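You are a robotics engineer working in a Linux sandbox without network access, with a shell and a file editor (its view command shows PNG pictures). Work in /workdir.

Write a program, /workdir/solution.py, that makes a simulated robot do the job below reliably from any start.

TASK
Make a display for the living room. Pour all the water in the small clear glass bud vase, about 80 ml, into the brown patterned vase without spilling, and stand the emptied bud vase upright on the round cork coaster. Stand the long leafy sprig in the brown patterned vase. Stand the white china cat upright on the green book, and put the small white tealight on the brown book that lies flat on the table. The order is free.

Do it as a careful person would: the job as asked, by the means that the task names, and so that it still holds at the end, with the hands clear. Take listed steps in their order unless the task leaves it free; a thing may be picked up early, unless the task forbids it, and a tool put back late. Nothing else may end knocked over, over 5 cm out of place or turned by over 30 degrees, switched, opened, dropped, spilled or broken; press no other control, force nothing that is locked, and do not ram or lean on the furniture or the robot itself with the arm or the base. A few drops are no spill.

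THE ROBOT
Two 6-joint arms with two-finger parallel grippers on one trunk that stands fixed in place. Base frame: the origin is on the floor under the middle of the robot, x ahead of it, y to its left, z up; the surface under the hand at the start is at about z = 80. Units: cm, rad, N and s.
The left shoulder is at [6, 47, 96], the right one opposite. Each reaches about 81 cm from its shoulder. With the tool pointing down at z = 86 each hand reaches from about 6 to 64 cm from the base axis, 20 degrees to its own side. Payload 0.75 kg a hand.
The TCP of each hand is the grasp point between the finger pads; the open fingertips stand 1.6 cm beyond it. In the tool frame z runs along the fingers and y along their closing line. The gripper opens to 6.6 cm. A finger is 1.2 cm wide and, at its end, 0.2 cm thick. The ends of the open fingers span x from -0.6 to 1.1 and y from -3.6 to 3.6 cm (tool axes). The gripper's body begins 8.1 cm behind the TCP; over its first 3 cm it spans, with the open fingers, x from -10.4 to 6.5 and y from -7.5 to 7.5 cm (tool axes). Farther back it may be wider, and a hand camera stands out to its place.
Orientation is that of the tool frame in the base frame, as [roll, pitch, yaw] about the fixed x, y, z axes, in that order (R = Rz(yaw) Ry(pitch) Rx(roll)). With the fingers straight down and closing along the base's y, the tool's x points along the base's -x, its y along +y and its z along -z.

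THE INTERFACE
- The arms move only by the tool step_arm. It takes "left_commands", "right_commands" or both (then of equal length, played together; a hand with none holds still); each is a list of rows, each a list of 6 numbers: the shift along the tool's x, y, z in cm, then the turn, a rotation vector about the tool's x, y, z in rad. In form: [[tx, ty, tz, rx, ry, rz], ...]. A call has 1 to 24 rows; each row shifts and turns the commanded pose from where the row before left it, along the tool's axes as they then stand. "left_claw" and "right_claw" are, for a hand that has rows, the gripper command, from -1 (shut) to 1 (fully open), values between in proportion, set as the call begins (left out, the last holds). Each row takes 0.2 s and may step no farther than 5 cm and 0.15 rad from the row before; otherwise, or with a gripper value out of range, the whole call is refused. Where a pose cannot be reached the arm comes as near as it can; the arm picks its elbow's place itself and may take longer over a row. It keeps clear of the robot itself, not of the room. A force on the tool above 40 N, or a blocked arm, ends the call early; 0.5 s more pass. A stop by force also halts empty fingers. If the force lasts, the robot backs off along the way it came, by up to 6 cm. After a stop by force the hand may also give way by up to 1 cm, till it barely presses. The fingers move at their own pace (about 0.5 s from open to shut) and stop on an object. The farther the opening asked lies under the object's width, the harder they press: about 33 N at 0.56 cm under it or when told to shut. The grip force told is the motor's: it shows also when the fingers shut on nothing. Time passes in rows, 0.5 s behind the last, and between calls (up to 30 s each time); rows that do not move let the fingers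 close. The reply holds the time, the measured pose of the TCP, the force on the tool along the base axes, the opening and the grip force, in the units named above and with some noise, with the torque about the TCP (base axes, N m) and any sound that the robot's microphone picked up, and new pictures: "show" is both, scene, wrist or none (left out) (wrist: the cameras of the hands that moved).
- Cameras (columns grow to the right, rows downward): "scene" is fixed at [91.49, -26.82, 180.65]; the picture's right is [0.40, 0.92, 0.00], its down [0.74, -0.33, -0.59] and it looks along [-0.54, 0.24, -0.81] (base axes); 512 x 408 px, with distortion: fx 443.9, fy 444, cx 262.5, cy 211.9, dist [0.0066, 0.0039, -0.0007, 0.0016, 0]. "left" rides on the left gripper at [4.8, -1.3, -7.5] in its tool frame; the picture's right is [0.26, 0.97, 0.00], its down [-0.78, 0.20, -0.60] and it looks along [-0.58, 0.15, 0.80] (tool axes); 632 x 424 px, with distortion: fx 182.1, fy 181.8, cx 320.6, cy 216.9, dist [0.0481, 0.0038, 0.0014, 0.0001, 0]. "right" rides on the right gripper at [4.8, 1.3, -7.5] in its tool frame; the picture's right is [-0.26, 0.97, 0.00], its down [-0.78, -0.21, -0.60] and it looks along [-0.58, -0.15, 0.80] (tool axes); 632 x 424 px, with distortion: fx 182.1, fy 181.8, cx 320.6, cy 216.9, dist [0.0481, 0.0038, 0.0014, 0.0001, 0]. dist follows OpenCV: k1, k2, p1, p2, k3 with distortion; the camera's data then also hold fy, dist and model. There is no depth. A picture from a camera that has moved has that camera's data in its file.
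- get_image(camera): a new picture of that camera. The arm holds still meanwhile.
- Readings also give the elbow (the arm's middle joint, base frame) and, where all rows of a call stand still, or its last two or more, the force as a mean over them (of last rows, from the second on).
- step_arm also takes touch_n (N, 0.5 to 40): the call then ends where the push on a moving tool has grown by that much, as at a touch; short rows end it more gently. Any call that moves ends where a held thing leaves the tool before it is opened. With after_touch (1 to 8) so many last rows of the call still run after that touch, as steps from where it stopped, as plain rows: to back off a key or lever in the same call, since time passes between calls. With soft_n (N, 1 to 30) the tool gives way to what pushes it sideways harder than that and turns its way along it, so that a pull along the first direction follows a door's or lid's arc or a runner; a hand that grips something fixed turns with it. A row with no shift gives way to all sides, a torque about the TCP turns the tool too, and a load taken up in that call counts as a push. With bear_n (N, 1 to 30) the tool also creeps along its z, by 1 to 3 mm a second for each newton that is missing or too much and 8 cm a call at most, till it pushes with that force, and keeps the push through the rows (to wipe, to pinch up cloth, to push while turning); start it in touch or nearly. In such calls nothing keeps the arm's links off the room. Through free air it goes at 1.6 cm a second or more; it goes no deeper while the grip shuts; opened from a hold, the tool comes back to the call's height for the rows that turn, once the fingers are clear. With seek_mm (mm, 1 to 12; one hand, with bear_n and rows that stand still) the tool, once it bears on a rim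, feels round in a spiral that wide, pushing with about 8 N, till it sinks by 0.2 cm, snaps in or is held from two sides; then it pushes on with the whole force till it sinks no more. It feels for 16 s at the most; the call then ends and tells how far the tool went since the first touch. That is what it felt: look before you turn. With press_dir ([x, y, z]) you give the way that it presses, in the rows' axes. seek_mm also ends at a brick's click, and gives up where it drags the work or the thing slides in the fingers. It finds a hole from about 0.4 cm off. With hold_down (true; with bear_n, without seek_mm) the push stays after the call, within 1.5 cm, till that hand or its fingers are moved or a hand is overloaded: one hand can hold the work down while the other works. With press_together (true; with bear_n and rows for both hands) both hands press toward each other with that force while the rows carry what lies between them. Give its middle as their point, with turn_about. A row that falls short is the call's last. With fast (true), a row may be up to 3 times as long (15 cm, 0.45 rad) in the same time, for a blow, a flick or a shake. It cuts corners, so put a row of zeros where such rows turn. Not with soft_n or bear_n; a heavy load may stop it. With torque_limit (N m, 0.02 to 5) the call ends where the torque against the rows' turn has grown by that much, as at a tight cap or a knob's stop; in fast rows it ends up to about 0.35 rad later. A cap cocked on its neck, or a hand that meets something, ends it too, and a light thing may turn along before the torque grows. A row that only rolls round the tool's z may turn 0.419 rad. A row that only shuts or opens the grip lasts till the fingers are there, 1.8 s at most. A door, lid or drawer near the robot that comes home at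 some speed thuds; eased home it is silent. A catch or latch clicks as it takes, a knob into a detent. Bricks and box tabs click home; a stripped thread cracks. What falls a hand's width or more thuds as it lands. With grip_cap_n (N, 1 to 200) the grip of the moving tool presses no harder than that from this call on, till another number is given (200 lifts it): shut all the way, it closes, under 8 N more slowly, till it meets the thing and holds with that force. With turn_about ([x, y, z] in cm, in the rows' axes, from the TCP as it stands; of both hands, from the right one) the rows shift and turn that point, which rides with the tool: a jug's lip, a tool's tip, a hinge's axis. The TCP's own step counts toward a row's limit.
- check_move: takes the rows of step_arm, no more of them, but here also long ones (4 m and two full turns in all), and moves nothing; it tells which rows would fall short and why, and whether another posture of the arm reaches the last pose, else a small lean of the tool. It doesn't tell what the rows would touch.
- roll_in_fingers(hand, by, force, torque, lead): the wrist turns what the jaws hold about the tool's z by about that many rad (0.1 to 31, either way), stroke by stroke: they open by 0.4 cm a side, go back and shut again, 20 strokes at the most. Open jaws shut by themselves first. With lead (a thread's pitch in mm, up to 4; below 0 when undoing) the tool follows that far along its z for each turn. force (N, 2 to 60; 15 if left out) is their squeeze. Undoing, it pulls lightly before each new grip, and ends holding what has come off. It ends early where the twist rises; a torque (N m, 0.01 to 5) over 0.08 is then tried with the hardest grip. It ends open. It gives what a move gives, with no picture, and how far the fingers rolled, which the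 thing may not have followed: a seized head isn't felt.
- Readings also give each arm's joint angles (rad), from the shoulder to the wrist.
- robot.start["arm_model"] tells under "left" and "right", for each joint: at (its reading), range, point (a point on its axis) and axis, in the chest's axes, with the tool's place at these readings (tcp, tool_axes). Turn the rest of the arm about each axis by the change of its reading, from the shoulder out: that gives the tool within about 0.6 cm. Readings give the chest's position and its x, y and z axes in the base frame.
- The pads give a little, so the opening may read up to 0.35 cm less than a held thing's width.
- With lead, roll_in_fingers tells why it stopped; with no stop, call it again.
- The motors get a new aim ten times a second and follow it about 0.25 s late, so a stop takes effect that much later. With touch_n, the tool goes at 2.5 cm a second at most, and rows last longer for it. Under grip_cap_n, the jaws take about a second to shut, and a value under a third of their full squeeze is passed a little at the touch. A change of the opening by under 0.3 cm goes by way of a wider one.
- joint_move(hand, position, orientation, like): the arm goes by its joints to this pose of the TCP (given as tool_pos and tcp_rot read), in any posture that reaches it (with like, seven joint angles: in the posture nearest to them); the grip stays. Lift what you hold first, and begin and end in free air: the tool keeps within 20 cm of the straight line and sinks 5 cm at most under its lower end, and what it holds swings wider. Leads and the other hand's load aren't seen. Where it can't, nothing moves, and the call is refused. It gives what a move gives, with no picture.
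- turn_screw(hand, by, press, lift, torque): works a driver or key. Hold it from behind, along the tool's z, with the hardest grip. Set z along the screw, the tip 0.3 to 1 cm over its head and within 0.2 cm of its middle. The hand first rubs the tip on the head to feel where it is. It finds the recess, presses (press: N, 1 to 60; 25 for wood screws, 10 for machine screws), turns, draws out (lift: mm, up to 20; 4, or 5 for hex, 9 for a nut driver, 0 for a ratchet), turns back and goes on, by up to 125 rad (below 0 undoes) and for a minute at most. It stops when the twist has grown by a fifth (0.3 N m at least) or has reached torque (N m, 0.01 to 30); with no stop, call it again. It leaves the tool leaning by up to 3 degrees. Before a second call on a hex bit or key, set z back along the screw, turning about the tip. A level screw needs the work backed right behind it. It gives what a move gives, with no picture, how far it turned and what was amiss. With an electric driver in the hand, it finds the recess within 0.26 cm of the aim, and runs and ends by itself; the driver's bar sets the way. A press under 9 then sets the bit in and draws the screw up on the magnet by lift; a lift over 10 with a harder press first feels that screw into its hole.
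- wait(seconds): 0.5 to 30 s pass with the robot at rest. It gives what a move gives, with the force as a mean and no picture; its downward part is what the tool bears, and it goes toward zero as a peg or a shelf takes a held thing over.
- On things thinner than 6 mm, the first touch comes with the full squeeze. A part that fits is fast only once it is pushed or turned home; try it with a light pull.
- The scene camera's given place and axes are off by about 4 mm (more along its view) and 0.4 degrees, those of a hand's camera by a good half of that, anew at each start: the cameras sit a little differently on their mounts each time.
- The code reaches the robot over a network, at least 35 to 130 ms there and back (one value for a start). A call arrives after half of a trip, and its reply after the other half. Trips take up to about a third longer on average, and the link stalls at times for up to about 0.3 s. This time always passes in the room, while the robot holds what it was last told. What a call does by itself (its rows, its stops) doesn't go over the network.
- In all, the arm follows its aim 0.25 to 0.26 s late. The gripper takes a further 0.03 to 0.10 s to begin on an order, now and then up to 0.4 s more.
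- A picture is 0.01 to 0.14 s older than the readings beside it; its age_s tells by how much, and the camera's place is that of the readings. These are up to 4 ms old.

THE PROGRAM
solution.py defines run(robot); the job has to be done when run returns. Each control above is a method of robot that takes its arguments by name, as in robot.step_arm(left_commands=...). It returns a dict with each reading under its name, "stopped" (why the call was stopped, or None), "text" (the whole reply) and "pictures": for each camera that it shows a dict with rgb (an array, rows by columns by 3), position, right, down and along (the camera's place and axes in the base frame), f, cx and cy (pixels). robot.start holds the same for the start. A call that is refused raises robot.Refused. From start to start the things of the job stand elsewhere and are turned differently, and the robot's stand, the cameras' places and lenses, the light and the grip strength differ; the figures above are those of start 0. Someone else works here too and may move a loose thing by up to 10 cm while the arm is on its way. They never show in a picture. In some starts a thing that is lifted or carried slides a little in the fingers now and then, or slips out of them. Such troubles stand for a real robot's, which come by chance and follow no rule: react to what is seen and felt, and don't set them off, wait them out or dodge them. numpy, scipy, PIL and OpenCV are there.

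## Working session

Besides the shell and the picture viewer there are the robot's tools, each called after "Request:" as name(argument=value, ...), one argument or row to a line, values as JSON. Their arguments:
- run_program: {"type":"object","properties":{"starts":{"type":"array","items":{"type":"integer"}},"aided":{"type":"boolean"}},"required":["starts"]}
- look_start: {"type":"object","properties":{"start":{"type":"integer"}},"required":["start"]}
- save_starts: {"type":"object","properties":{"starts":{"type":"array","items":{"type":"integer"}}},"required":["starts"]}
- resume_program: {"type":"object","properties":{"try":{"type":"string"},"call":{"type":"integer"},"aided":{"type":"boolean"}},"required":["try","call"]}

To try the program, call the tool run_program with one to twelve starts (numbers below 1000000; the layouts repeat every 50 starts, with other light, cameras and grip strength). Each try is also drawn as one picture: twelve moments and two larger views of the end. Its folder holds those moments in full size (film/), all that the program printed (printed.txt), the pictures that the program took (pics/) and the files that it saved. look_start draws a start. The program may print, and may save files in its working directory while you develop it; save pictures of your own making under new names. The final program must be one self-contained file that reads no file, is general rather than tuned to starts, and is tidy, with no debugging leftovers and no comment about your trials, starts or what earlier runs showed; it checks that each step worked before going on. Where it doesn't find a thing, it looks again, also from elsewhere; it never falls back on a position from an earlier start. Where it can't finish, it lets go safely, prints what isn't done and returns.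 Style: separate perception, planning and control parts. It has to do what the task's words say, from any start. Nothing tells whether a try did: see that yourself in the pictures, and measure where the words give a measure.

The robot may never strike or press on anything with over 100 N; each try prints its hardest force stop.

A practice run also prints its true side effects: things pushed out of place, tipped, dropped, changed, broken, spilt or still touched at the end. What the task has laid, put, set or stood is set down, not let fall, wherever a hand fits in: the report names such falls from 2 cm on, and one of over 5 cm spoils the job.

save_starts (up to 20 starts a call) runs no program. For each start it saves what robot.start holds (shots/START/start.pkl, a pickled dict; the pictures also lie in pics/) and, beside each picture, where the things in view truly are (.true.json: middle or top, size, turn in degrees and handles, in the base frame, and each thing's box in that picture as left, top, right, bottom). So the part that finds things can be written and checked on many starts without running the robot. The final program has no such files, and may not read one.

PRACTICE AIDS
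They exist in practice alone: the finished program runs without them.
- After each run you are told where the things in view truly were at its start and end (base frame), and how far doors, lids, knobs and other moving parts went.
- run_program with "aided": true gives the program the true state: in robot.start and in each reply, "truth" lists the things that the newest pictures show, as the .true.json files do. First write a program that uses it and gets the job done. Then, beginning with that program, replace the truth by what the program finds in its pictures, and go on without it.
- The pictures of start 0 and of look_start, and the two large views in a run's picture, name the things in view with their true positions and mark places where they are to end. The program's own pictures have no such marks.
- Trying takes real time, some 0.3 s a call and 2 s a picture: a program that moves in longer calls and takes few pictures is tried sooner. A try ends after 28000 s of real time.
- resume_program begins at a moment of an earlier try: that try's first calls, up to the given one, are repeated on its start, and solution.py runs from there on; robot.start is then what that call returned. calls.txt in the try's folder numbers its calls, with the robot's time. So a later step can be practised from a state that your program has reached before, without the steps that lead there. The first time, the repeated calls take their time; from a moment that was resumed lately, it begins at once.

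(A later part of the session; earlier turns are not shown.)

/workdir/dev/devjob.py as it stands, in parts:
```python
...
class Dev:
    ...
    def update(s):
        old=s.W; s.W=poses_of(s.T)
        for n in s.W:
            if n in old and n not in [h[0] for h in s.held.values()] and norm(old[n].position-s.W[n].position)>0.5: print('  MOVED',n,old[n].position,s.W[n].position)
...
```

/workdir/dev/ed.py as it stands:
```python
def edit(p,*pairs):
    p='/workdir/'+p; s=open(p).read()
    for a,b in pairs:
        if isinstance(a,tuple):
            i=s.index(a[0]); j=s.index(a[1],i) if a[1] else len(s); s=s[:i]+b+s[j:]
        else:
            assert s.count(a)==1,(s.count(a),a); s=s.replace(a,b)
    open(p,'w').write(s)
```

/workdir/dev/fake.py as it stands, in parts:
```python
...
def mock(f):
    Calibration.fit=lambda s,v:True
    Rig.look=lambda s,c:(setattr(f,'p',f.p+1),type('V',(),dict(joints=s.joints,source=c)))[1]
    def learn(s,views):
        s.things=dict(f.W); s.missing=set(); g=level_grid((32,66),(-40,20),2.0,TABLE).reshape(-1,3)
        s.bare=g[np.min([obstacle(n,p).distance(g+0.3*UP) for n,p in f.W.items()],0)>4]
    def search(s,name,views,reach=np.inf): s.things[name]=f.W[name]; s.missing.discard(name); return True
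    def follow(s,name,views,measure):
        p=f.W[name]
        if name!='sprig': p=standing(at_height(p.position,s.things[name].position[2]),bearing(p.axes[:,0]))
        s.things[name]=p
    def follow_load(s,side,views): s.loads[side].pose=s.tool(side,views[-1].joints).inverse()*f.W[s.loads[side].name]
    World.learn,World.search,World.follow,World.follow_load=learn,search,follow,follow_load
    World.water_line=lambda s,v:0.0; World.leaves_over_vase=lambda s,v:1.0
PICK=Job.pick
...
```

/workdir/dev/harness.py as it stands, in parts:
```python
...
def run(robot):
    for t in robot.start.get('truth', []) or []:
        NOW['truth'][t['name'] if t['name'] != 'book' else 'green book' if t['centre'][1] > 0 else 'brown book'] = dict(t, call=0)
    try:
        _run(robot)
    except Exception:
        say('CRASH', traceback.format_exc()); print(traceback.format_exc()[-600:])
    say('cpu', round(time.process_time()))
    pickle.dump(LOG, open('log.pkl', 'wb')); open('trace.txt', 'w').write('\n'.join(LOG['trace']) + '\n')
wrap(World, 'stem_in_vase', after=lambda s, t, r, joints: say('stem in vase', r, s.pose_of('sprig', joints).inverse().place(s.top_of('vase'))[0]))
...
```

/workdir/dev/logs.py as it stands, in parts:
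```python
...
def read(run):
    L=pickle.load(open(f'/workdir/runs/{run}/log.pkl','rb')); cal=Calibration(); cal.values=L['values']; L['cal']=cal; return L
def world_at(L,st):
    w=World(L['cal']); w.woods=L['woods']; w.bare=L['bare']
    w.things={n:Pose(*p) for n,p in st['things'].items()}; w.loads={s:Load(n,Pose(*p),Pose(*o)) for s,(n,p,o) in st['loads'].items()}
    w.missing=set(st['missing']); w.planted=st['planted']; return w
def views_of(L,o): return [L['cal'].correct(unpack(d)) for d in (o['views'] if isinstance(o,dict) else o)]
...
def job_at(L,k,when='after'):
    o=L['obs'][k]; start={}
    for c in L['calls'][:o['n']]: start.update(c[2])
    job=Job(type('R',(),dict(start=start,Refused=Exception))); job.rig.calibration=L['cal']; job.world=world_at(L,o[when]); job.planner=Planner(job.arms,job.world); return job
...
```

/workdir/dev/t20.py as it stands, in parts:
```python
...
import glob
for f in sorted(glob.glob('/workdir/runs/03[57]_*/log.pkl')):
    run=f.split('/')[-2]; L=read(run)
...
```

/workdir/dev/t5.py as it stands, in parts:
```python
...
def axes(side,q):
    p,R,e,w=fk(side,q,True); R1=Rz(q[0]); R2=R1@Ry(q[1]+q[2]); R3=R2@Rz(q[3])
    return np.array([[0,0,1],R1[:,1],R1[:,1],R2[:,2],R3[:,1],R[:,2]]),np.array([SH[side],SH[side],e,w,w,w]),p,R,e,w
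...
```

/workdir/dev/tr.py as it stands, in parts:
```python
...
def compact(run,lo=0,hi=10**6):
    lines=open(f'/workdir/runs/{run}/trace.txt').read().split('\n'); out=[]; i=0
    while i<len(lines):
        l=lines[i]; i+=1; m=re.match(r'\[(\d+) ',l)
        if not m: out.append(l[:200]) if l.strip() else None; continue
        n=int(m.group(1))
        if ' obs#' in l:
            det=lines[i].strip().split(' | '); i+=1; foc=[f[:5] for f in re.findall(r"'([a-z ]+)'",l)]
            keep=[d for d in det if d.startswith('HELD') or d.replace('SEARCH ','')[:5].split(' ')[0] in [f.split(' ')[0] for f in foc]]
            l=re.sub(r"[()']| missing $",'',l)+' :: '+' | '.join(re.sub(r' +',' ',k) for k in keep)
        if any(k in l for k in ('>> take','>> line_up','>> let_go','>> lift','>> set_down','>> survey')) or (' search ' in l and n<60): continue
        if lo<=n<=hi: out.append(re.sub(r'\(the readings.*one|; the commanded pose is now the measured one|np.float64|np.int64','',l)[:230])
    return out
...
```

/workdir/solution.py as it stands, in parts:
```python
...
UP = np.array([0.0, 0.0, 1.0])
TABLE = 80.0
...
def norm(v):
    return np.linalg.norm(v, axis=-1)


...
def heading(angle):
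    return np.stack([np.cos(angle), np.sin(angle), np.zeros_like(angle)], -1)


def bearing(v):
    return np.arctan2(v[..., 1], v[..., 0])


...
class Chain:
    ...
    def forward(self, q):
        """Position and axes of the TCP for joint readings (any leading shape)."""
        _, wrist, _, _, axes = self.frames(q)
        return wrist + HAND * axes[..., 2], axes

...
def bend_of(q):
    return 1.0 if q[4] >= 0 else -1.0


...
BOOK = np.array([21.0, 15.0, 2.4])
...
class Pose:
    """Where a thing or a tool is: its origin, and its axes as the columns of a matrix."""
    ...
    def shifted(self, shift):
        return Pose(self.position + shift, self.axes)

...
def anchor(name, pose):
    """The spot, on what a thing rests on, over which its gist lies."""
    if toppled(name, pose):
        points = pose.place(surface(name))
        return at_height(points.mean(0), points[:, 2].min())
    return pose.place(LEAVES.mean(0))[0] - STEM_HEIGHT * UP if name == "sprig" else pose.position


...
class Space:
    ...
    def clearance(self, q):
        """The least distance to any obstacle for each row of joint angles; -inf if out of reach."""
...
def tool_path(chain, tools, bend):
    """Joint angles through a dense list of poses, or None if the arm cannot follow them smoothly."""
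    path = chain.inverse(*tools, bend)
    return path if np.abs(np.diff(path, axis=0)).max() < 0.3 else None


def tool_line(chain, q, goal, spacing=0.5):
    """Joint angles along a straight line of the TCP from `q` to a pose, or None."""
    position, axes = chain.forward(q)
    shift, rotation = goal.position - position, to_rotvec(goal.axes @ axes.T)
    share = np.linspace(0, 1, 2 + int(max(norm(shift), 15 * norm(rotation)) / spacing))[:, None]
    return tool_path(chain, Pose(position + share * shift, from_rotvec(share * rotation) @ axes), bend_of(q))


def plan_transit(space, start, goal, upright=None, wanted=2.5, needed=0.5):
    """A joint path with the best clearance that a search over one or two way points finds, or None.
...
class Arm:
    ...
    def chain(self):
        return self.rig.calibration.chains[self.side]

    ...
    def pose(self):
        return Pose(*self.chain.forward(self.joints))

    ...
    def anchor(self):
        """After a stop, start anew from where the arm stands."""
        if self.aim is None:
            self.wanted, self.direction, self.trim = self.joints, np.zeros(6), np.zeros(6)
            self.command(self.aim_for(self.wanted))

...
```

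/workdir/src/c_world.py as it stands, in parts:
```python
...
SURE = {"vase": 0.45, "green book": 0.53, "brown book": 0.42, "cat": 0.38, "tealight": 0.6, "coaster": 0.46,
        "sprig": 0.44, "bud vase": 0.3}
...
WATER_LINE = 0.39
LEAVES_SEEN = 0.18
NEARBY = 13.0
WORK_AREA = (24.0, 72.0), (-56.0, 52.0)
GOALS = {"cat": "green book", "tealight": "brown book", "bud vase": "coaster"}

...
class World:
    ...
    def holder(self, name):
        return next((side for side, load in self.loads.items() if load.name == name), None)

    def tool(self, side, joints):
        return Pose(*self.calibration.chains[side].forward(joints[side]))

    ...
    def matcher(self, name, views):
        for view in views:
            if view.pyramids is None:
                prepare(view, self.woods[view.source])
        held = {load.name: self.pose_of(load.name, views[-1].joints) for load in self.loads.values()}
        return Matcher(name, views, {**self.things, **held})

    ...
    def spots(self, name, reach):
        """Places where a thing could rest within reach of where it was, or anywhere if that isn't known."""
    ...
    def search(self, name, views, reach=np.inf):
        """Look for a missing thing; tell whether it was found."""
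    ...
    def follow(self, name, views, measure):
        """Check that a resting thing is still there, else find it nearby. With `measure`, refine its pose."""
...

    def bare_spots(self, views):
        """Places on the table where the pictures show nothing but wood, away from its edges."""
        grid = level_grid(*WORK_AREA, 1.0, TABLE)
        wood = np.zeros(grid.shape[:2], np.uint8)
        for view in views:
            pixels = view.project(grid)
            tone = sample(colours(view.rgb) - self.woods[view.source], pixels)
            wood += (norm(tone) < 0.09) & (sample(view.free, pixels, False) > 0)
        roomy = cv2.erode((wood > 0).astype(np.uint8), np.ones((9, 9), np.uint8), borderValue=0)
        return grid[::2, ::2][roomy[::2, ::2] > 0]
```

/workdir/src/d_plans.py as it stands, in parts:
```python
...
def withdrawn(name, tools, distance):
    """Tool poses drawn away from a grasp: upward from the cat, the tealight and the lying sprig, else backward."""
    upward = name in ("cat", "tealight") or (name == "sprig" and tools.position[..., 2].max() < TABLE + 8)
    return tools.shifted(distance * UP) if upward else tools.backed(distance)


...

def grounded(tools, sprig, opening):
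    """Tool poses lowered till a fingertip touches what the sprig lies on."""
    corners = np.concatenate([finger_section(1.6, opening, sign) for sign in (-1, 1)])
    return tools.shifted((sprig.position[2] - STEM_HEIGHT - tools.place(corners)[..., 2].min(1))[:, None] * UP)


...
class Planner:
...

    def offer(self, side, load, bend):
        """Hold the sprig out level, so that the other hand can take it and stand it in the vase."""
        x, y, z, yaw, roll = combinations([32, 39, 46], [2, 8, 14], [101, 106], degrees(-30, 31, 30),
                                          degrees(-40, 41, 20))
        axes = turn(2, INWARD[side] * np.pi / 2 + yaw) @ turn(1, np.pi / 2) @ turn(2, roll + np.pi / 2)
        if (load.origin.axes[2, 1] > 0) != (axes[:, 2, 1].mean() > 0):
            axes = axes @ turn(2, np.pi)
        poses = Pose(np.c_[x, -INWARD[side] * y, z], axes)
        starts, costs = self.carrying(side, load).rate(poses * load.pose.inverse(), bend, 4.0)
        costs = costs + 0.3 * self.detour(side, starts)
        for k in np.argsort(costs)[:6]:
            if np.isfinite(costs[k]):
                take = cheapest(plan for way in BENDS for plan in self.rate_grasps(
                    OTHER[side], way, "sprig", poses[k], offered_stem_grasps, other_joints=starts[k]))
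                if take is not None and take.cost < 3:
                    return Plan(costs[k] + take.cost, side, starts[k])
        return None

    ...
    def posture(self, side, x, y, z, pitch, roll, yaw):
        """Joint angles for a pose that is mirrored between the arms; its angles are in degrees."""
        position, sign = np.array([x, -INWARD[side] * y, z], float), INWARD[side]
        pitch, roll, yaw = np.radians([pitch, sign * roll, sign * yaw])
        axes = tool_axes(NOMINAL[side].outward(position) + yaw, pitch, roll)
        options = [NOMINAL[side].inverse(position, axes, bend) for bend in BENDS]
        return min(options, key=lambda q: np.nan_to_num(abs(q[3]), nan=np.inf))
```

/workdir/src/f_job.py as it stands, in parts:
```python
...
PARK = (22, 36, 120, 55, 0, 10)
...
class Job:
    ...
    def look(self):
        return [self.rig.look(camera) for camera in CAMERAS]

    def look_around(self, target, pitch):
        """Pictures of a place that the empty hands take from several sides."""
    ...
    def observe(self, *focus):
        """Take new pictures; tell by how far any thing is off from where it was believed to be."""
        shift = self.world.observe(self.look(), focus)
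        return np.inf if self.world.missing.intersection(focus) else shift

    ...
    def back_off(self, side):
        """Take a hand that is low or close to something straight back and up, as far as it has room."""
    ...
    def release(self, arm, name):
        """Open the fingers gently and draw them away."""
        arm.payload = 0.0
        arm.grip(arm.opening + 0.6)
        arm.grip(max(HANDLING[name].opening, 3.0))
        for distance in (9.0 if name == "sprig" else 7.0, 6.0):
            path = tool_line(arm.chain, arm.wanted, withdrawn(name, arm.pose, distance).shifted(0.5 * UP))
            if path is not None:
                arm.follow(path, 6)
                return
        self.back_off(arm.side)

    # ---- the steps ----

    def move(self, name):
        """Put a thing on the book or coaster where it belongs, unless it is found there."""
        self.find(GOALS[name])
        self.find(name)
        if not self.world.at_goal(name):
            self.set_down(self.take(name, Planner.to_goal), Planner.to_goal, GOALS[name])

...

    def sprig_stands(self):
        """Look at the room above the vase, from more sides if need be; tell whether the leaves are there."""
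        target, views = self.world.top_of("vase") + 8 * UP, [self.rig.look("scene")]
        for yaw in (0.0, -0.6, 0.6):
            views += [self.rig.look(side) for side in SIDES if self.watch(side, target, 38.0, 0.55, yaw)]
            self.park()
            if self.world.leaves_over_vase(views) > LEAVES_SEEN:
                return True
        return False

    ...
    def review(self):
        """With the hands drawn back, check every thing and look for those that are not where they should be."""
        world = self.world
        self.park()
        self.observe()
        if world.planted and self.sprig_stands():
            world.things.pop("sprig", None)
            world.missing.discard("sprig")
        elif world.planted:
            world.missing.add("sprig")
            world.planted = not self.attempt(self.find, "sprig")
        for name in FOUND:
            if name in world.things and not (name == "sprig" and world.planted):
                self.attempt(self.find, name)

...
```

View /workdir/view/a.png

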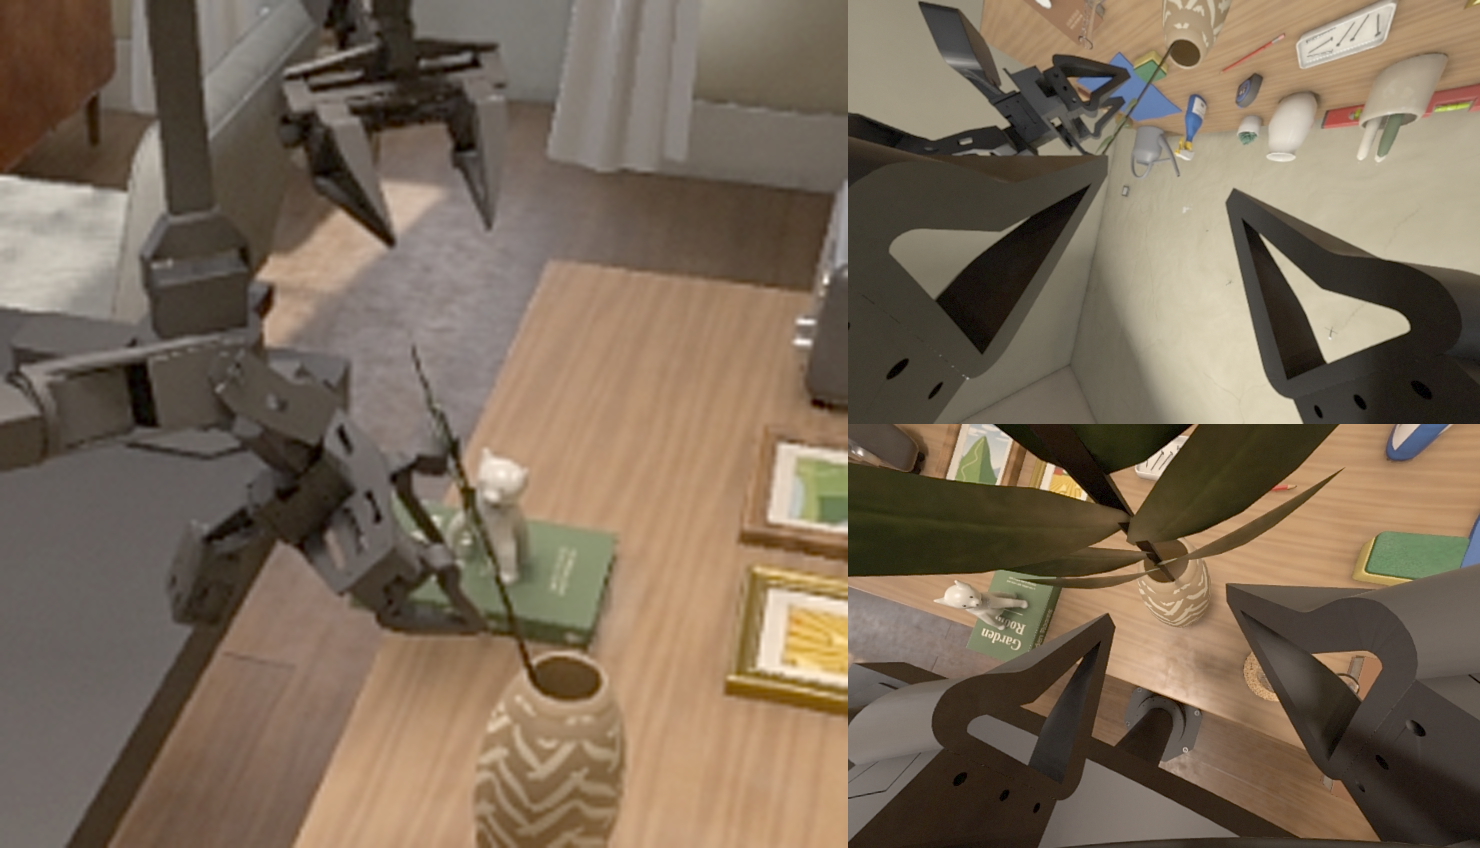

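```bash
cd /workdir/dev; export OMP_NUM_THREADS=1 OPENBLAS_NUM_THREADS=1; python3 - <<'E'
from ed import edit
edit('src/d_plans.py',
('''def grounded(tools, sprig, opening):''','''def way_out(tool, distance):
    """Tool poses that rise just off the vase's rim and go back level, so that no leaf is lifted along."""
    back = np.linspace(0, distance, 24)[:, None]
    shifts = np.minimum(back, 1.5) * UP - back * heading(bearing(tool.axes[:, 2]))
    return Pose(tool.position + shifts, np.broadcast_to(tool.axes, shifts.shape + (3,)))


def grounded(tools, sprig, opening):'''),
('''    def offer(self, side, load, bend):''','''    def retreat(self, side, name):
        """A joint path that draws the open fingers away from the thing that they held, or None."""
        arm, paths = self.arms[side], []
        if name == "sprig" and self.world.planted:
            space = self.space(side, arm.opening, touchable=("vase",))
            del space.obstacles["leaves"]
            paths = [tool_path(arm.chain, way_out(arm.pose, distance), bend_of(arm.joints)) for distance in (11, 8)]
            paths = [path for path in paths if path is not None and space.clearance(path[3::2]).min() > 0.5]
        paths += [tool_line(arm.chain, arm.wanted, withdrawn(name, arm.pose, distance).shifted(0.5 * UP))
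                  for distance in (9.0 if name == "sprig" else 7.0, 6.0)]
        return next((path for path in paths if path is not None), None)

    def offer(self, side, load, bend):'''))
edit('src/c_world.py',
('''LEAVES_SEEN = 0.18
''','''LEAVES_SEEN = 0.18
# The score from which a match for a lying sprig is worth a closer look.
SUSPECT = 0.27
'''),
('''    def bare_spots(self, views):''','''    def sprig_suspected(self, views):
        """The spot on the table where something looks like the sprig, or None."""
        sighting = self.matcher("sprig", views).search(self.spots("sprig", np.inf), SURE["sprig"])
        return anchor("sprig", sighting.pose) if sighting.score >= SUSPECT else None

    def bare_spots(self, views):'''))
edit('src/f_job.py',
(('''        for distance in (9.0 if name == "sprig" else 7.0, 6.0):''','''    # ---- the steps ----'''),
'''        path = self.planner.retreat(arm.side, name)
        if path is None:
            self.back_off(arm.side)
        else:
            arm.follow(path, 6)

'''),
('''    def sprig_stands(self):''','''    def sprig_lies(self):
        """Look closely at whatever on the table is like the sprig; tell whether it is that."""
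        spot = self.world.sprig_suspected(self.look())
        if spot is None:
            return False
        self.world.missing.add("sprig")
        return self.world.search("sprig", self.look_around(spot, 1.0) + self.look())

    def sprig_stands(self):'''),
('''        self.observe()
        if world.planted and self.sprig_stands():''','''        self.observe()
        world.planted = world.planted and not self.sprig_lies()
        if world.planted and self.sprig_stands():'''))
E
sed -i 's/    World.water_line=lambda s,v:0.0;/    World.sprig_suspected=lambda s,v:None; World.water_line=lambda s,v:0.0;/' fake.py
cd ..; dev/mk.sh; awk 'length>120{print FILENAME": "FNR}' solution.py; cd dev
cat > t21.py <<'E'
from logs import *
import glob
L=read('037_start298'); k=[k for k,o in enumerate(L['obs']) if o['focus']==('leaves',)][0]-1
o=L['obs'][k]; w=world_at(L,o['after']); ds=[dict(d) for d in o['views']]
for d,n in zip(ds,('291_scene','292_right','293_left')): d['rgb']=cv2.imread(f'/workdir/runs/036_start298/pics/{n}.png')[...,::-1].copy()
vs=views_of(L,ds); s=w.matcher('sprig',vs).search(w.spots('sprig',np.inf),0.44); print('failed try:',s.score,s.shown,s.pose.position,w.sprig_suspected(vs),flush=True)
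for f in sorted(glob.glob('/workdir/runs/03[57]_*/log.pkl')):
    run=f.split('/')[-2]; L=read(run)
    n=int([l for l in open(f.replace('log.pkl','trace.txt')) if '>> let_go' in l][-1][1:].split()[0])
    k=[k for k,o in enumerate(L['obs']) if o['n']<=n][-1]; j=job_at(L,k)
    for c in L['calls'][:n+2]: j.rig.readings.update(c[2])
    side=j.world.holder('sprig'); j.world.loads.pop(side); j.world.planted=True; a=j.arms[side]; a.wanted=a.joints
    p=j.planner.retreat(side,'sprig'); d=a.chain.forward(p[-1])[0]-a.pose.position
    for c in L['calls'][:n+2]: pass
    a_q=p[-1]; sp=j.planner.space(side,6.6,None,floor=TABLE+BOOK[2]); t=plan_transit(sp,a_q,j.planner.posture(side,*PARK))
    print(run,side,'back',round(norm(d[:2]),1),'up',round(d[2],1),'q5',p[:,4].min().round(2),p[:,4].max().round(2),'clear after',sp.clearance(a_q).round(1),'park',t is not None,flush=True)
E
(timeout 100 python3 fake.py 0 9:3 > /tmp/f1.txt 2>&1 &); timeout 100 python3 t21.py; cat /tmp/f1.txt
```

```text
failed try: 0.39165095867338146 1.2136806669159361 [ 20.37 -15.89  80.35] [ 46.67 -16.48  80.  ]
035_start203 right back 11.0 up 1.5 q5 0.71 0.84 clear after [6.7] park True
035_start207 right back 11.0 up 1.5 q5 1.11 1.31 clear after [3.8] park True
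035_start211 right back 11.0 up 1.5 q5 0.64 0.78 clear after [6.7] park True
035_start214 right back 11.0 up 1.5 q5 0.58 0.6 clear after [6.4] park True
035_start219 right back 11.0 up 1.5 q5 1.11 1.31 clear after [4.3] park True
035_start223 right back 11.0 up 1.5 q5 0.44 0.48 clear after [5.3] park True
035_start227 right back 11.0 up 1.5 q5 0.71 0.88 clear after [5.8] park True
035_start234 right back 11.0 up 1.5 q5 0.41 0.45 clear after [6.] park True
035_start236 right back 11.0 up 1.5 q5 1.08 1.28 clear after [3.] park True
035_start239 right back 11.0 up 1.5 q5 0.78 0.97 clear after [4.2] park True
035_start242 right back 11.0 up 1.5 q5 0.66 0.79 clear after [6.7] park True
035_start245 right back 11.0 up 1.5 q5 0.7 0.87 clear after [5.7] park True
037_start271 right back 11.0 up 1.5 q5 0.66 0.82 clear after [1.7] park True
037_start289 right back 11.0 up 1.5 q5 0.93 1.12 clear after [3.9] park True
037_start298 right back 11.0 up 1.5 q5 0.65 0.7 clear after [6.7] park True
```

```bash
sleep 12; cat /tmp/f1.txt; cd /workdir; grep -c -i "harness\|truth\|pickle" solution.py; wc -l solution.py; cp solution.py final_v3.py
```

```text
0 calls 121 pics 97 t 350 cpu 19 low (1.32, 'sprig') off [0.0, 0.0, 0.0, 0.0] cL tR bR sR []
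0
2471 solution.py
```

Request:
run_program(
  starts=[301,308,313,317,322,326,330,334,337,340,344,348],
  aided=false,
)

```text
start 301: the program ran to its end; ended at 506 s after 280 calls; force stops 0; side effects: none; picture: runs/039_start301/film.png
truly, at the start (base frame, cm): bud vase middle [48.2, -14.7, 87.5], turned 65.0 degrees; brown patterned vase middle [48.0, -2.0, 89.5], turned -90.0 degrees; coaster middle [35.0, -16.1, 80.3], turned -175.0 degrees; bay sprig middle [60.1, -6.0, 80.5], turned 0.0 degrees; white china cat middle [39.6, 13.8, 85.1], turned -63.0 degrees; book middle [33.5, 30.2, 81.2], turned -180.0 degrees; tealight middle [38.9, 5.1, 80.8], turned 167.0 degrees; book middle [33.5, -41.8, 81.2], turned -180.0 degrees
truly, at the end (base frame, cm): bud vase middle [34.8, -16.4, 88.1], turned 65.0 degrees; brown patterned vase middle [48.0, -2.0, 89.5], turned -90.0 degrees; coaster middle [35.0, -16.1, 80.3], turned -175.0 degrees; bay sprig middle [46.1, -2.6, 98.5], turned 94.0 degrees; white china cat middle [33.8, 30.5, 87.5], turned -30.0 degrees; book middle [33.5, 30.2, 81.2], turned 179.0 degrees; tealight middle [33.5, -42.0, 83.2], turned -20.0 degrees; book middle [33.5, -41.8, 81.2], turned -180.0 degrees
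truly, parts that move: water mister trigger turns from 0 (shut) to 20 (open) degrees: -0 at the start, -0 to -0 on the way, -0 at the end; third table drawer slides from 0 (shut) to 340 (open) mm: 0 at the start, 0 to 0 on the way, 0 at the end; radio tuning knob turns from 0 (shut) to 270 (open) degrees: 0 at the start, 0 to 0 on the way, 0 at the end; radio volume knob turns from 0 (shut) to 270 (open) degrees: 0 at the start, 0 to 0 on the way, 0 at the end; second table drawer slides from 0 (shut) to 340 (open) mm: 0 at the start, 0 to 0 on the way, 0 at the end
Trouble: the right hand cannot go on with the bud vase as it holds it.

start 308: the program ran to its end; ended at 454 s after 241 calls; force stops 0; side effects: none; picture: runs/039_start308/film.png
truly, at the start (base frame, cm): bud vase middle [46.9, -21.2, 87.5], turned -178.0 degrees; brown patterned vase middle [46.4, 2.6, 89.5], turned -9.0 degrees; coaster middle [32.8, -11.1, 80.3], turned 159.0 degrees; bay sprig middle [60.1, -1.0, 80.5], turned 0.0 degrees; white china cat middle [49.1, 15.9, 85.1], turned -45.0 degrees; book middle [33.5, 35.3, 81.2], turned -180.0 degrees; tealight middle [39.7, 14.9, 80.8], turned -102.0 degrees; book middle [33.5, -36.7, 81.2], turned -180.0 degrees
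truly, at the end (base frame, cm): bud vase middle [33.0, -11.0, 88.1], turned -157.0 degrees; brown patterned vase middle [46.4, 2.6, 89.5], turned -9.0 degrees; coaster middle [32.8, -11.1, 80.3], turned 159.0 degrees; bay sprig middle [44.4, 2.3, 98.3], turned 149.0 degrees; white china cat middle [33.7, 35.4, 87.5], turned -31.0 degrees; book middle [33.5, 35.2, 81.2], turned 180.0 degrees; tealight middle [33.7, -37.0, 83.2], turned -18.0 degrees; book middle [33.5, -36.8, 81.2], turned -180.0 degrees
truly, parts that move: water mister trigger turns from 0 (shut) to 20 (open) degrees: -0 at the start, -0 to -0 on the way, -0 at the end; third table drawer slides from 0 (shut) to 340 (open) mm: 0 at the start, 0 to 0 on the way, 0 at the end; radio tuning knob turns from 0 (shut) to 270 (open) degrees: 0 at the start, 0 to 0 on the way, 0 at the end; radio volume knob turns from 0 (shut) to 270 (open) degrees: 0 at the start, 0 to 0 on the way, 0 at the end; second table drawer slides from 0 (shut) to 340 (open) mm: 0 at the start, 0 to 0 on the way, 0 at the end; right table drawer slides from 0 (shut) to 340 (open) mm: 0 at the start, 0 to 0 on the way, 0 at the end

start 313: the program ran to its end; ended at 573 s after 337 calls; force stops 11, the hardest at 40 N; side effects: none; picture: runs/039_start313/film.png
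truly, at the start (base frame, cm): bud vase middle [51.1, -30.0, 87.5], turned -80.0 degrees; brown patterned vase middle [48.0, -2.0, 89.5], turned -90.0 degrees; coaster middle [33.6, -6.3, 80.3], turned -165.0 degrees; bay sprig middle [60.1, -6.0, 80.5], turned 0.0 degrees; white china cat middle [41.4, 10.7, 85.1], turned -128.0 degrees; book middle [33.5, 30.2, 81.2], turned -180.0 degrees; tealight middle [30.5, 8.6, 80.8], turned -178.0 degrees; book middle [33.5, -41.8, 81.2], turned -180.0 degrees
truly, at the end (base frame, cm): bud vase middle [33.5, -6.6, 88.1], turned -42.0 degrees; brown patterned vase middle [48.0, -2.0, 89.5], turned -90.0 degrees; coaster middle [33.6, -6.3, 80.3], turned -165.0 degrees; bay sprig middle [46.5, -0.7, 98.1], turned 133.0 degrees; white china cat middle [33.7, 30.4, 87.5], turned -30.0 degrees; book middle [33.5, 30.2, 81.2], turned 180.0 degrees; tealight middle [33.7, -41.6, 83.2], turned -36.0 degrees; book middle [33.5, -41.3, 81.2], turned -180.0 degrees
truly, parts that move: water mister trigger turns from 0 (shut) to 20 (open) degrees: -0 at the start, -0 to -0 on the way, -0 at the end; third table drawer slides from 0 (shut) to 340 (open) mm: 0 at the start, 0 to 0 on the way, 0 at the end; radio tuning knob turns from 0 (shut) to 270 (open) degrees: 0 at the start, 0 to 0 on the way, 0 at the end; radio volume knob turns from 0 (shut) to 270 (open) degrees: 0 at the start, 0 to 0 on the way, 0 at the end; second table drawer slides from 0 (shut) to 340 (open) mm: 0 at the start, 0 to 0 on the way, 0 at the end
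Trouble: the left arm was stopped: stopped in row 5 (right hand): the held thing left the tool; the commanded pose is now the measured one.
Trouble: the right arm was stopped: stopped in row 7 (right hand): the force on the tool passed its limit at 40 N (the readings are from after the stop); the commanded pose is now the measured one.
Trouble: the right arm was stopped: stopped in row 5 (right hand): the force on the tool passed its limit at 40 N (the readings are from after the stop); the commanded pose is now the measured one.
Trouble: the right arm was stopped: stopped in row 5 (right hand): the force on the tool passed its limit at 40 N (the readings are from after the stop); the commanded pose is now the measured one.

start 317: the program ran to its end; ended at 453 s after 233 calls; force stops 0; side effects: none; picture: runs/039_start317/film.png
truly, at the start (base frame, cm): bud vase middle [50.4, -24.1, 87.5], turned 19.0 degrees; brown patterned vase middle [43.8, -9.7, 89.5], turned 18.0 degrees; coaster middle [37.3, -31.4, 80.3], turned -10.0 degrees; bay sprig middle [65.1, -11.0, 80.5], turned 0.0 degrees; white china cat middle [54.4, 7.2, 85.1], turned 20.0 degrees; book middle [38.5, 25.2, 81.2], turned -180.0 degrees; tealight middle [43.4, 3.3, 80.8], turned 105.0 degrees; book middle [38.5, -46.8, 81.2], turned -180.0 degrees
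truly, at the end (base frame, cm): bud vase middle [37.1, -31.3, 88.1], turned 0.0 degrees; brown patterned vase middle [43.8, -9.7, 89.5], turned 18.0 degrees; coaster middle [37.3, -31.4, 80.3], turned -10.0 degrees; bay sprig middle [43.8, -7.7, 98.5], turned 145.0 degrees; white china cat middle [38.6, 24.9, 87.5], turned -129.0 degrees; book middle [38.5, 25.2, 81.2], turned -176.0 degrees; tealight middle [38.4, -46.8, 83.2], turned -65.0 degrees; book middle [38.5, -47.0, 81.2], turned 180.0 degrees
truly, parts that move: water mister trigger turns from 0 (shut) to 20 (open) degrees: -0 at the start, -0 to -0 on the way, -0 at the end; third table drawer slides from 0 (shut) to 340 (open) mm: 0 at the start, 0 to 0 on the way, 0 at the end; radio tuning knob turns from 0 (shut) to 270 (open) degrees: 0 at the start, 0 to 0 on the way, 0 at the end; radio volume knob turns from 0 (shut) to 270 (open) degrees: 0 at the start, 0 to 0 on the way, 0 at the end; second table drawer slides from 0 (shut) to 340 (open) mm: 0 at the start, 0 to 0 on the way, 0 at the end

start 322: the program ran to its end; ended at 439 s after 233 calls; force stops 0; side effects: spilled 25 ml or g; something was spilt; picture: runs/039_start322/film.png
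truly, at the start (base frame, cm): bud vase middle [51.2, -25.8, 87.5], turned -94.0 degrees; brown patterned vase middle [49.3, -1.9, 89.5], turned 178.0 degrees; coaster middle [37.9, -14.1, 80.3], turned 0.0 degrees; bay sprig middle [60.1, -6.0, 80.5], turned 0.0 degrees; white china cat middle [44.7, 9.4, 85.1], turned -17.0 degrees; book middle [33.5, 30.2, 81.2], turned -180.0 degrees; tealight middle [29.2, -3.8, 80.8], turned 144.0 degrees; book middle [33.5, -41.8, 81.2], turned -180.0 degrees
truly, at the end (base frame, cm): bud vase middle [37.9, -13.7, 88.1], turned -68.0 degrees; brown patterned vase middle [49.3, -1.9, 89.5], turned 178.0 degrees; coaster middle [37.9, -14.1, 80.3], turned 0.0 degrees; bay sprig middle [48.6, -3.8, 98.5], turned 130.0 degrees; white china cat middle [33.7, 30.4, 87.5], turned -38.0 degrees; book middle [33.5, 30.2, 81.2], turned 180.0 degrees; tealight middle [33.8, -41.8, 83.2], turned 94.0 degrees; book middle [33.5, -41.8, 81.2], turned -180.0 degrees
truly, parts that move: water mister trigger turns from 0 (shut) to 20 (open) degrees: -0 at the start, -0 to -0 on the way, -0 at the end; third table drawer slides from 0 (shut) to 340 (open) mm: 0 at the start, 0 to 0 on the way, 0 at the end; radio tuning knob turns from 0 (shut) to 270 (open) degrees: 0 at the start, 0 to 0 on the way, 0 at the end; radio volume knob turns from 0 (shut) to 270 (open) degrees: 0 at the start, 0 to 0 on the way, 0 at the end; second table drawer slides from 0 (shut) to 340 (open) mm: 0 at the start, 0 to 0 on the way, 0 at the end

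start 326: the program ran to its end; ended at 422 s after 234 calls; force stops 0; side effects: none; picture: runs/039_start326/film.png
truly, at the start (base frame, cm): bud vase middle [49.5, -21.3, 87.5], turned 4.0 degrees; brown patterned vase middle [44.8, 2.5, 89.5], turned -102.0 degrees; coaster middle [32.6, -14.3, 80.3], turned -75.0 degrees; bay sprig middle [60.1, -6.0, 80.5], turned 0.0 degrees; white china cat middle [31.9, 7.4, 85.1], turned 55.0 degrees; book middle [33.5, 30.2, 81.2], turned -180.0 degrees; tealight middle [29.3, -2.6, 80.8], turned -46.0 degrees; book middle [33.5, -41.8, 81.2], turned -180.0 degrees
truly, at the end (base frame, cm): bud vase middle [32.6, -14.4, 88.1], turned 23.0 degrees; brown patterned vase middle [44.8, 2.5, 89.5], turned -102.0 degrees; coaster middle [32.6, -14.3, 80.3], turned -75.0 degrees; bay sprig middle [44.2, 0.6, 98.5], turned 138.0 degrees; white china cat middle [33.4, 30.1, 87.5], turned 141.0 degrees; book middle [33.5, 30.2, 81.2], turned -180.0 degrees; tealight middle [33.7, -41.3, 83.2], turned -96.0 degrees; book middle [33.7, -41.0, 81.2], turned -180.0 degrees
truly, parts that move: water mister trigger turns from 0 (shut) to 20 (open) degrees: -0 at the start, -0 to -0 on the way, -0 at the end; third table drawer slides from 0 (shut) to 340 (open) mm: 0 at the start, 0 to 0 on the way, 0 at the end; radio tuning knob turns from 0 (shut) to 270 (open) degrees: 0 at the start, 0 to 0 on the way, 0 at the end; radio volume knob turns from 0 (shut) to 270 (open) degrees: 0 at the start, 0 to 0 on the way, 0 at the end; second table drawer slides from 0 (shut) to 340 (open) mm: 0 at the start, 0 to 0 on the way, 0 at the end

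start 330: the program ran to its end; ended at 459 s after 250 calls; force stops 0; side effects: none; picture: runs/039_start330/film.png
truly, at the start (base frame, cm): bud vase middle [40.1, -33.7, 87.5], turned 74.0 degrees; brown patterned vase middle [45.4, -10.8, 89.5], turned -95.0 degrees; coaster middle [32.3, -19.3, 80.3], turned 178.0 degrees; bay sprig middle [60.1, -11.0, 80.5], turned 0.0 degrees; white china cat middle [50.1, 7.2, 85.1], turned -42.0 degrees; book middle [33.5, 25.3, 81.2], turned -180.0 degrees; tealight middle [41.3, -0.9, 80.8], turned 10.0 degrees; book middle [33.5, -46.7, 81.2], turned -180.0 degrees
truly, at the end (base frame, cm): bud vase middle [32.5, -19.4, 88.1], turned 116.0 degrees; brown patterned vase middle [45.4, -10.8, 89.5], turned -95.0 degrees; coaster middle [32.3, -19.3, 80.3], turned 177.0 degrees; bay sprig middle [46.5, -9.3, 98.1], turned 114.0 degrees; white china cat middle [33.4, 25.1, 87.5], turned -171.0 degrees; book middle [33.5, 25.2, 81.2], turned -179.0 degrees; tealight middle [33.5, -46.7, 83.2], turned -151.0 degrees; book middle [33.5, -46.8, 81.2], turned 180.0 degrees
truly, parts that move: water mister trigger turns from 0 (shut) to 20 (open) degrees: -0 at the start, -0 to -0 on the way, -0 at the end; third table drawer slides from 0 (shut) to 340 (open) mm: 0 at the start, 0 to 0 on the way, 0 at the end; radio tuning knob turns from 0 (shut) to 270 (open) degrees: 0 at the start, 0 to 0 on the way, 0 at the end; radio volume knob turns from 0 (shut) to 270 (open) degrees: 0 at the start, 0 to 0 on the way, 0 at the end; second table drawer slides from 0 (shut) to 340 (open) mm: 0 at the start, 0 to 0 on the way, 0 at the end; right table drawer slides from 0 (shut) to 340 (open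) mm: 0 at the start, 0 to 0 on the way, 0 at the end

start 334: the program ran to its end; ended at 469 s after 239 calls; force stops 0; side effects: none; picture: runs/039_start334/film.png
truly, at the start (base frame, cm): bud vase middle [56.1, -24.0, 87.5], turned -96.0 degrees; brown patterned vase middle [50.1, -3.2, 89.5], turned -10.0 degrees; coaster middle [41.2, -17.0, 80.3], turned -66.0 degrees; bay sprig middle [65.1, -6.0, 80.5], turned 0.0 degrees; white china cat middle [45.2, 16.6, 85.1], turned 103.0 degrees; book middle [38.5, 30.3, 81.2], turned -180.0 degrees; tealight middle [35.0, -3.4, 80.8], turned 105.0 degrees; book middle [38.5, -41.7, 81.2], turned -180.0 degrees
truly, at the end (base frame, cm): bud vase middle [40.9, -16.8, 88.1], turned -86.0 degrees; brown patterned vase middle [50.1, -3.2, 89.5], turned -10.0 degrees; coaster middle [41.2, -17.0, 80.3], turned -66.0 degrees; bay sprig middle [49.6, -5.1, 98.5], turned 143.0 degrees; white china cat middle [38.7, 30.0, 87.5], turned 160.0 degrees; book middle [38.5, 30.2, 81.2], turned -179.0 degrees; tealight middle [38.6, -42.3, 83.2], turned 64.0 degrees; book middle [38.7, -42.3, 81.2], turned 180.0 degrees
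truly, parts that move: water mister trigger turns from 0 (shut) to 20 (open) degrees: -0 at the start, -0 to -0 on the way, -0 at the end; third table drawer slides from 0 (shut) to 340 (open) mm: 0 at the start, 0 to 0 on the way, 0 at the end; radio tuning knob turns from 0 (shut) to 270 (open) degrees: 0 at the start, 0 to 0 on the way, 0 at the end; radio volume knob turns from 0 (shut) to 270 (open) degrees: 0 at the start, 0 to 0 on the way, 0 at the end; second table drawer slides from 0 (shut) to 340 (open) mm: 0 at the start, 0 to 0 on the way, 0 at the end

start 337: the program ran to its end; ended at 461 s after 265 calls; force stops 0; side effects: none; picture: runs/039_start337/film.png
truly, at the start (base frame, cm): bud vase middle [50.6, -31.0, 87.5], turned -168.0 degrees; brown patterned vase middle [48.6, 2.7, 89.5], turned -92.0 degrees; coaster middle [41.2, -15.7, 80.3], turned -98.0 degrees; bay sprig middle [60.1, -6.0, 80.5], turned 0.0 degrees; white china cat middle [35.4, 0.7, 85.1], turned -137.0 degrees; book middle [33.5, 30.3, 81.2], turned -180.0 degrees; tealight middle [29.0, -9.8, 80.8], turned -107.0 degrees; book middle [33.5, -41.7, 81.2], turned -180.0 degrees
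truly, at the end (base frame, cm): bud vase middle [41.0, -15.9, 88.1], turned -148.0 degrees; brown patterned vase middle [48.6, 2.7, 89.5], turned -93.0 degrees; coaster middle [41.2, -15.7, 80.3], turned -98.0 degrees; bay sprig middle [46.9, 1.6, 98.4], turned 103.0 degrees; white china cat middle [33.6, 31.2, 87.5], turned -31.0 degrees; book middle [33.5, 30.2, 81.2], turned 173.0 degrees; tealight middle [34.0, -42.3, 83.2], turned -158.0 degrees; book middle [33.7, -42.2, 81.2], turned -180.0 degrees
truly, parts that move: water mister trigger turns from 0 (shut) to 20 (open) degrees: -0 at the start, -0 to -0 on the way, -0 at the end; third table drawer slides from 0 (shut) to 340 (open) mm: 0 at the start, 0 to 0 on the way, 0 at the end; radio tuning knob turns from 0 (shut) to 270 (open) degrees: 0 at the start, 0 to 0 on the way, 0 at the end; radio volume knob turns from 0 (shut) to 270 (open) degrees: 0 at the start, 0 to 0 on the way, 0 at the end; second table drawer slides from 0 (shut) to 340 (open) mm: 0 at the start, 0 to 0 on the way, 0 at the end; right table drawer slides from 0 (shut) to 340 (open) mm: 0 at the start, 0 to 0 on the way, 0 at the end

start 340: the program ran to its end; ended at 463 s after 249 calls; force stops 0; side effects: none; picture: runs/039_start340/film.png
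truly, at the start (base frame, cm): bud vase middle [54.4, -21.4, 87.5], turned 127.0 degrees; brown patterned vase middle [44.9, -1.7, 89.5], turned -4.0 degrees; coaster middle [39.2, -19.4, 80.3], turned 170.0 degrees; bay sprig middle [65.1, -6.0, 80.5], turned 0.0 degrees; white china cat middle [50.7, 9.4, 85.1], turned -43.0 degrees; book middle [38.5, 30.3, 81.2], turned -180.0 degrees; tealight middle [37.7, 8.7, 80.8], turned 10.0 degrees; book middle [38.5, -41.7, 81.2], turned -180.0 degrees
truly, at the end (base frame, cm): bud vase middle [39.2, -19.3, 88.1], turned 138.0 degrees; brown patterned vase middle [44.9, -1.7, 89.5], turned -4.0 degrees; coaster middle [39.2, -19.4, 80.3], turned 170.0 degrees; bay sprig middle [43.2, -2.3, 98.2], turned 50.0 degrees; white china cat middle [38.8, 30.1, 87.5], turned -53.0 degrees; book middle [38.5, 30.3, 81.2], turned -176.0 degrees; tealight middle [38.5, -41.9, 83.2], turned -180.0 degrees; book middle [38.5, -41.8, 81.2], turned -180.0 degrees
truly, parts that move: water mister trigger turns from 0 (shut) to 20 (open) degrees: -0 at the start, -0 to -0 on the way, -0 at the end; third table drawer slides from 0 (shut) to 340 (open) mm: 0 at the start, 0 to 0 on the way, 0 at the end; radio tuning knob turns from 0 (shut) to 270 (open) degrees: 0 at the start, 0 to 0 on the way, 0 at the end; radio volume knob turns from 0 (shut) to 270 (open) degrees: 0 at the start, 0 to 0 on the way, 0 at the end; second table drawer slides from 0 (shut) to 340 (open) mm: 0 at the start, 0 to 0 on the way, 0 at the end; right table drawer slides from 0 (shut) to 340 (open) mm: 0 at the start, 0 to 0 on the way, 0 at the end

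start 344: the program ran to its end; ended at 447 s after 236 calls; force stops 0; side effects: none; picture: runs/039_start344/film.png
truly, at the start (base frame, cm): bud vase middle [50.6, -30.4, 87.5], turned -120.0 degrees; brown patterned vase middle [49.0, 0.3, 89.5], turned 80.0 degrees; coaster middle [34.7, -21.7, 80.3], turned 33.0 degrees; bay sprig middle [60.1, -6.0, 80.5], turned 0.0 degrees; white china cat middle [34.8, 7.2, 85.1], turned 177.0 degrees; book middle [33.5, 30.3, 81.2], turned -180.0 degrees; tealight middle [39.0, -6.1, 80.8], turned 55.0 degrees; book middle [33.5, -41.7, 81.2], turned -180.0 degrees
truly, at the end (base frame, cm): bud vase middle [34.5, -21.7, 88.1], turned -100.0 degrees; brown patterned vase middle [49.0, 0.3, 89.5], turned 80.0 degrees; coaster middle [34.8, -21.7, 80.3], turned 33.0 degrees; bay sprig middle [47.0, 0.4, 98.5], turned 84.0 degrees; white china cat middle [33.6, 29.7, 87.5], turned 151.0 degrees; book middle [33.5, 30.2, 81.2], turned -177.0 degrees; tealight middle [33.7, -42.1, 83.2], turned 175.0 degrees; book middle [33.6, -42.0, 81.2], turned 180.0 degrees
truly, parts that move: water mister trigger turns from 0 (shut) to 20 (open) degrees: -0 at the start, -0 to -0 on the way, -0 at the end; third table drawer slides from 0 (shut) to 340 (open) mm: 0 at the start, 0 to 0 on the way, 0 at the end; radio tuning knob turns from 0 (shut) to 270 (open) degrees: 0 at the start, 0 to 0 on the way, 0 at the end; radio volume knob turns from 0 (shut) to 270 (open) degrees: 0 at the start, 0 to 0 on the way, 0 at the end; second table drawer slides from 0 (shut) to 340 (open) mm: 0 at the start, 0 to 0 on the way, 0 at the end

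start 348: the program ran to its end; ended at 526 s after 274 calls; force stops 0; side effects: none; picture: runs/039_start348/film.png
truly, at the start (base frame, cm): bud vase middle [55.8, -26.9, 87.5], turned 85.0 degrees; brown patterned vase middle [49.6, -5.4, 89.5], turned -42.0 degrees; coaster middle [42.8, -24.4, 80.3], turned 155.0 degrees; bay sprig middle [65.1, -6.0, 80.5], turned 0.0 degrees; white china cat middle [35.5, 15.0, 85.1], turned 34.0 degrees; book middle [38.5, 30.2, 81.2], turned -180.0 degrees; tealight middle [38.2, -7.0, 80.8], turned 59.0 degrees; book middle [38.5, -41.8, 81.2], turned -180.0 degrees
truly, at the end (base frame, cm): bud vase middle [42.6, -24.4, 88.1], turned 97.0 degrees; brown patterned vase middle [49.5, -5.4, 89.5], turned -44.0 degrees; coaster middle [42.8, -24.4, 80.3], turned 155.0 degrees; bay sprig middle [47.9, -6.0, 98.2], turned 61.0 degrees; white china cat middle [38.9, 30.2, 87.5], turned -28.0 degrees; book middle [38.5, 30.2, 81.2], turned -179.0 degrees; tealight middle [38.5, -42.0, 83.2], turned -132.0 degrees; book middle [38.7, -42.1, 81.2], turned 180.0 degrees
truly, parts that move: water mister trigger turns from 0 (shut) to 20 (open) degrees: -0 at the start, -0 to -0 on the way, -0 at the end; third table drawer slides from 0 (shut) to 340 (open) mm: 0 at the start, 0 to 0 on the way, 0 at the end; radio tuning knob turns from 0 (shut) to 270 (open) degrees: 0 at the start, 0 to 0 on the way, 0 at the end; radio volume knob turns from 0 (shut) to 270 (open) degrees: 0 at the start, 0 to 0 on the way, 0 at the end; second table drawer slides from 0 (shut) to 340 (open) mm: 0 at the start, 0 to 0 on the way, 0 at the end
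```

```bash
cd /workdir; grep -n "wait" runs/039_start3*/calls.txt; sed -n 128,162p runs/039_start322/calls.txt | tr '\n' ';'; ls runs/039_start322/pics | grep scene.png | tr '\n' ' '; ls runs/039_start322/film; echo; grep -n joint_move runs/039_start313/calls.txt | tr '\n' ';'; ls runs/039_start313/film; grep -n -A3 "^BUD\|^VASE\b\|^VASE_MOUTH" src/a_things.py | cut -c1-160; cat dev/t13.py
```

```text
runs/039_start301/calls.txt:199:199 384.9 s wait
runs/039_start308/calls.txt:156:156 327.7 s wait
runs/039_start313/calls.txt:160:160 327.9 s wait
runs/039_start317/calls.txt:153:153 329.4 s wait
runs/039_start322/calls.txt:151:151 312.9 s wait
runs/039_start326/calls.txt:153:153 306.2 s wait
runs/039_start330/calls.txt:159:159 330.5 s wait
runs/039_start334/calls.txt:145:145 318.4 s wait
runs/039_start337/calls.txt:152:152 311.2 s wait
runs/039_start340/calls.txt:149:149 312.3 s wait
runs/039_start344/calls.txt:152:152 320.2 s wait
runs/039_start348/calls.txt:153:153 326.0 s wait
128 272.4 s get_image;129 272.5 s get_image;130 274.4 s step_arm;131 276.5 s step_arm;132 278.7 s step_arm;133 281.1 s step_arm;134 286.2 s step_arm;135 290.2 s step_arm;136 290.3 s get_image;137 290.4 s get_image;138 290.4 s get_image;139 292.8 s step_arm;140 292.9 s get_image;141 292.9 s get_image;142 293.0 s get_image;143 296.7 s step_arm;144 297.4 s step_arm;145 297.5 s get_image;146 297.6 s get_image;147 297.7 s get_image;148 300.2 s step_arm;149 303.8 s step_arm;150 307.3 s step_arm;151 312.9 s wait;152 317.1 s step_arm;153 320.4 s step_arm;154 320.5 s get_image;155 320.6 s get_image;156 320.7 s get_image;157 325.7 s step_arm;158 329.7 s step_arm;159 329.8 s get_image;160 329.8 s get_image;161 329.9 s get_image;162 332.1 s step_arm;000_scene.png 006_scene.png 079_scene.png 083_scene.png 091_scene.png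 096_scene.png 103_scene.png 112_scene.png 117_scene.png 125_scene.png 130_scene.png 137_scene.png 147_scene.png 152_scene.png 162_scene.png 166_scene.png 171_scene.png 181_scene.png 186_scene.png 191_scene.png 198_scene.png 209_scene.png 215_scene.png 226_scene.png 233_scene.png 237_scene.png 250_scene.png 253_scene.png 256_scene.png 00_0s.png
01_33s.png
02_75s.png
03_134s.png
04_191s.png
05_231s.png
06_272s.png
07_321s.png
08_363s.png
09_394s.png
10_422s.png
11_439s.png

1:1 0.8 s joint_move;3:3 5.2 s joint_move;203:203 390.8 s joint_move;209:209 404.0 s joint_move;236:236 438.6 s joint_move;238:238 441.0 s joint_move;240:240 443.7 s joint_move;241:241 444.6 s joint_move;243:243 446.7 s joint_move;245:245 449.0 s joint_move;247:247 451.4 s joint_move;248:248 452.2 s joint_move;250:250 454.2 s joint_move;252:252 456.5 s joint_move;254:254 458.9 s joint_move;255:255 459.8 s joint_move;274:274 479.0 s joint_move;277:277 482.4 s joint_move;281:281 492.0 s joint_move;00_0s.png
01_48s.png
02_101s.png
03_184s.png
04_229s.png
05_293s.png
06_378s.png
07_420s.png
08_463s.png
09_510s.png
10_541s.png
11_573s.png
17:BUD = np.array([[0, 3.0], [0.5, 3.35], [2.5, 3.4], [4, 3.15], [5, 2.75], [6, 2.2], [7, 1.55], [8, 1.0],
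18-                [9, 0.82], [13, 0.78], [14, 0.95], [15, 1.15]])
19:VASE = np.array([[0, 3.0], [2, 3.8], [4, 4.3], [6, 4.6], [8, 4.8], [10, 4.9], [12, 4.8], [14, 4.45],
20-                 [16, 3.9], [18, 3.2], [19, 2.6]])
21-TEALIGHT = np.array([[0, 1.9], [1.7, 1.9]])
22-COASTER = np.array([[0, 5.0], [0.6, 5.0]])
--
25:VASE_MOUTH = 2.25
26-VASE_SLANT = 0.38
27-VASE_DEPTH = 18.1
28-BOOK = np.array([21.0, 15.0, 2.4])
from logs import *
ims=[]
for run in sorted(glob.glob(f'/workdir/runs/{sys.argv[1]}_*')):
    run=os.path.basename(run); L=read(run)
    held=[o for o in L['obs'] if any(v[0]=='bud vase' for v in o['after']['loads'].values()) and 'vase' in o['focus']]
    for tag,o in (('before',held[0]),('after',held[-1])):
        w=world_at(L,o['after']); vs=views_of(L,o); v=[v for v in vs if v.source==w.holder('bud vase')][0]
        v2=[v for v in vs if v.source==OTHER[w.holder('bud vase')]][0]
        u=v.project(w.pose_of('bud vase',v.joints).place(3.5*UP))[0]
        im=cv2.getRectSubPix(gamma(v.rgb),(130,130),tuple(map(float,u))); im=cv2.resize(im,None,fx=1.8,fy=1.8,interpolation=cv2.INTER_CUBIC)
        cv2.putText(im,run[9:]+' '+tag,(4,16),0,0.55,(255,255,0),1); ims.append(im[...,::-1])
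mosaic(ims,'/workdir/view/a.png',6)
```

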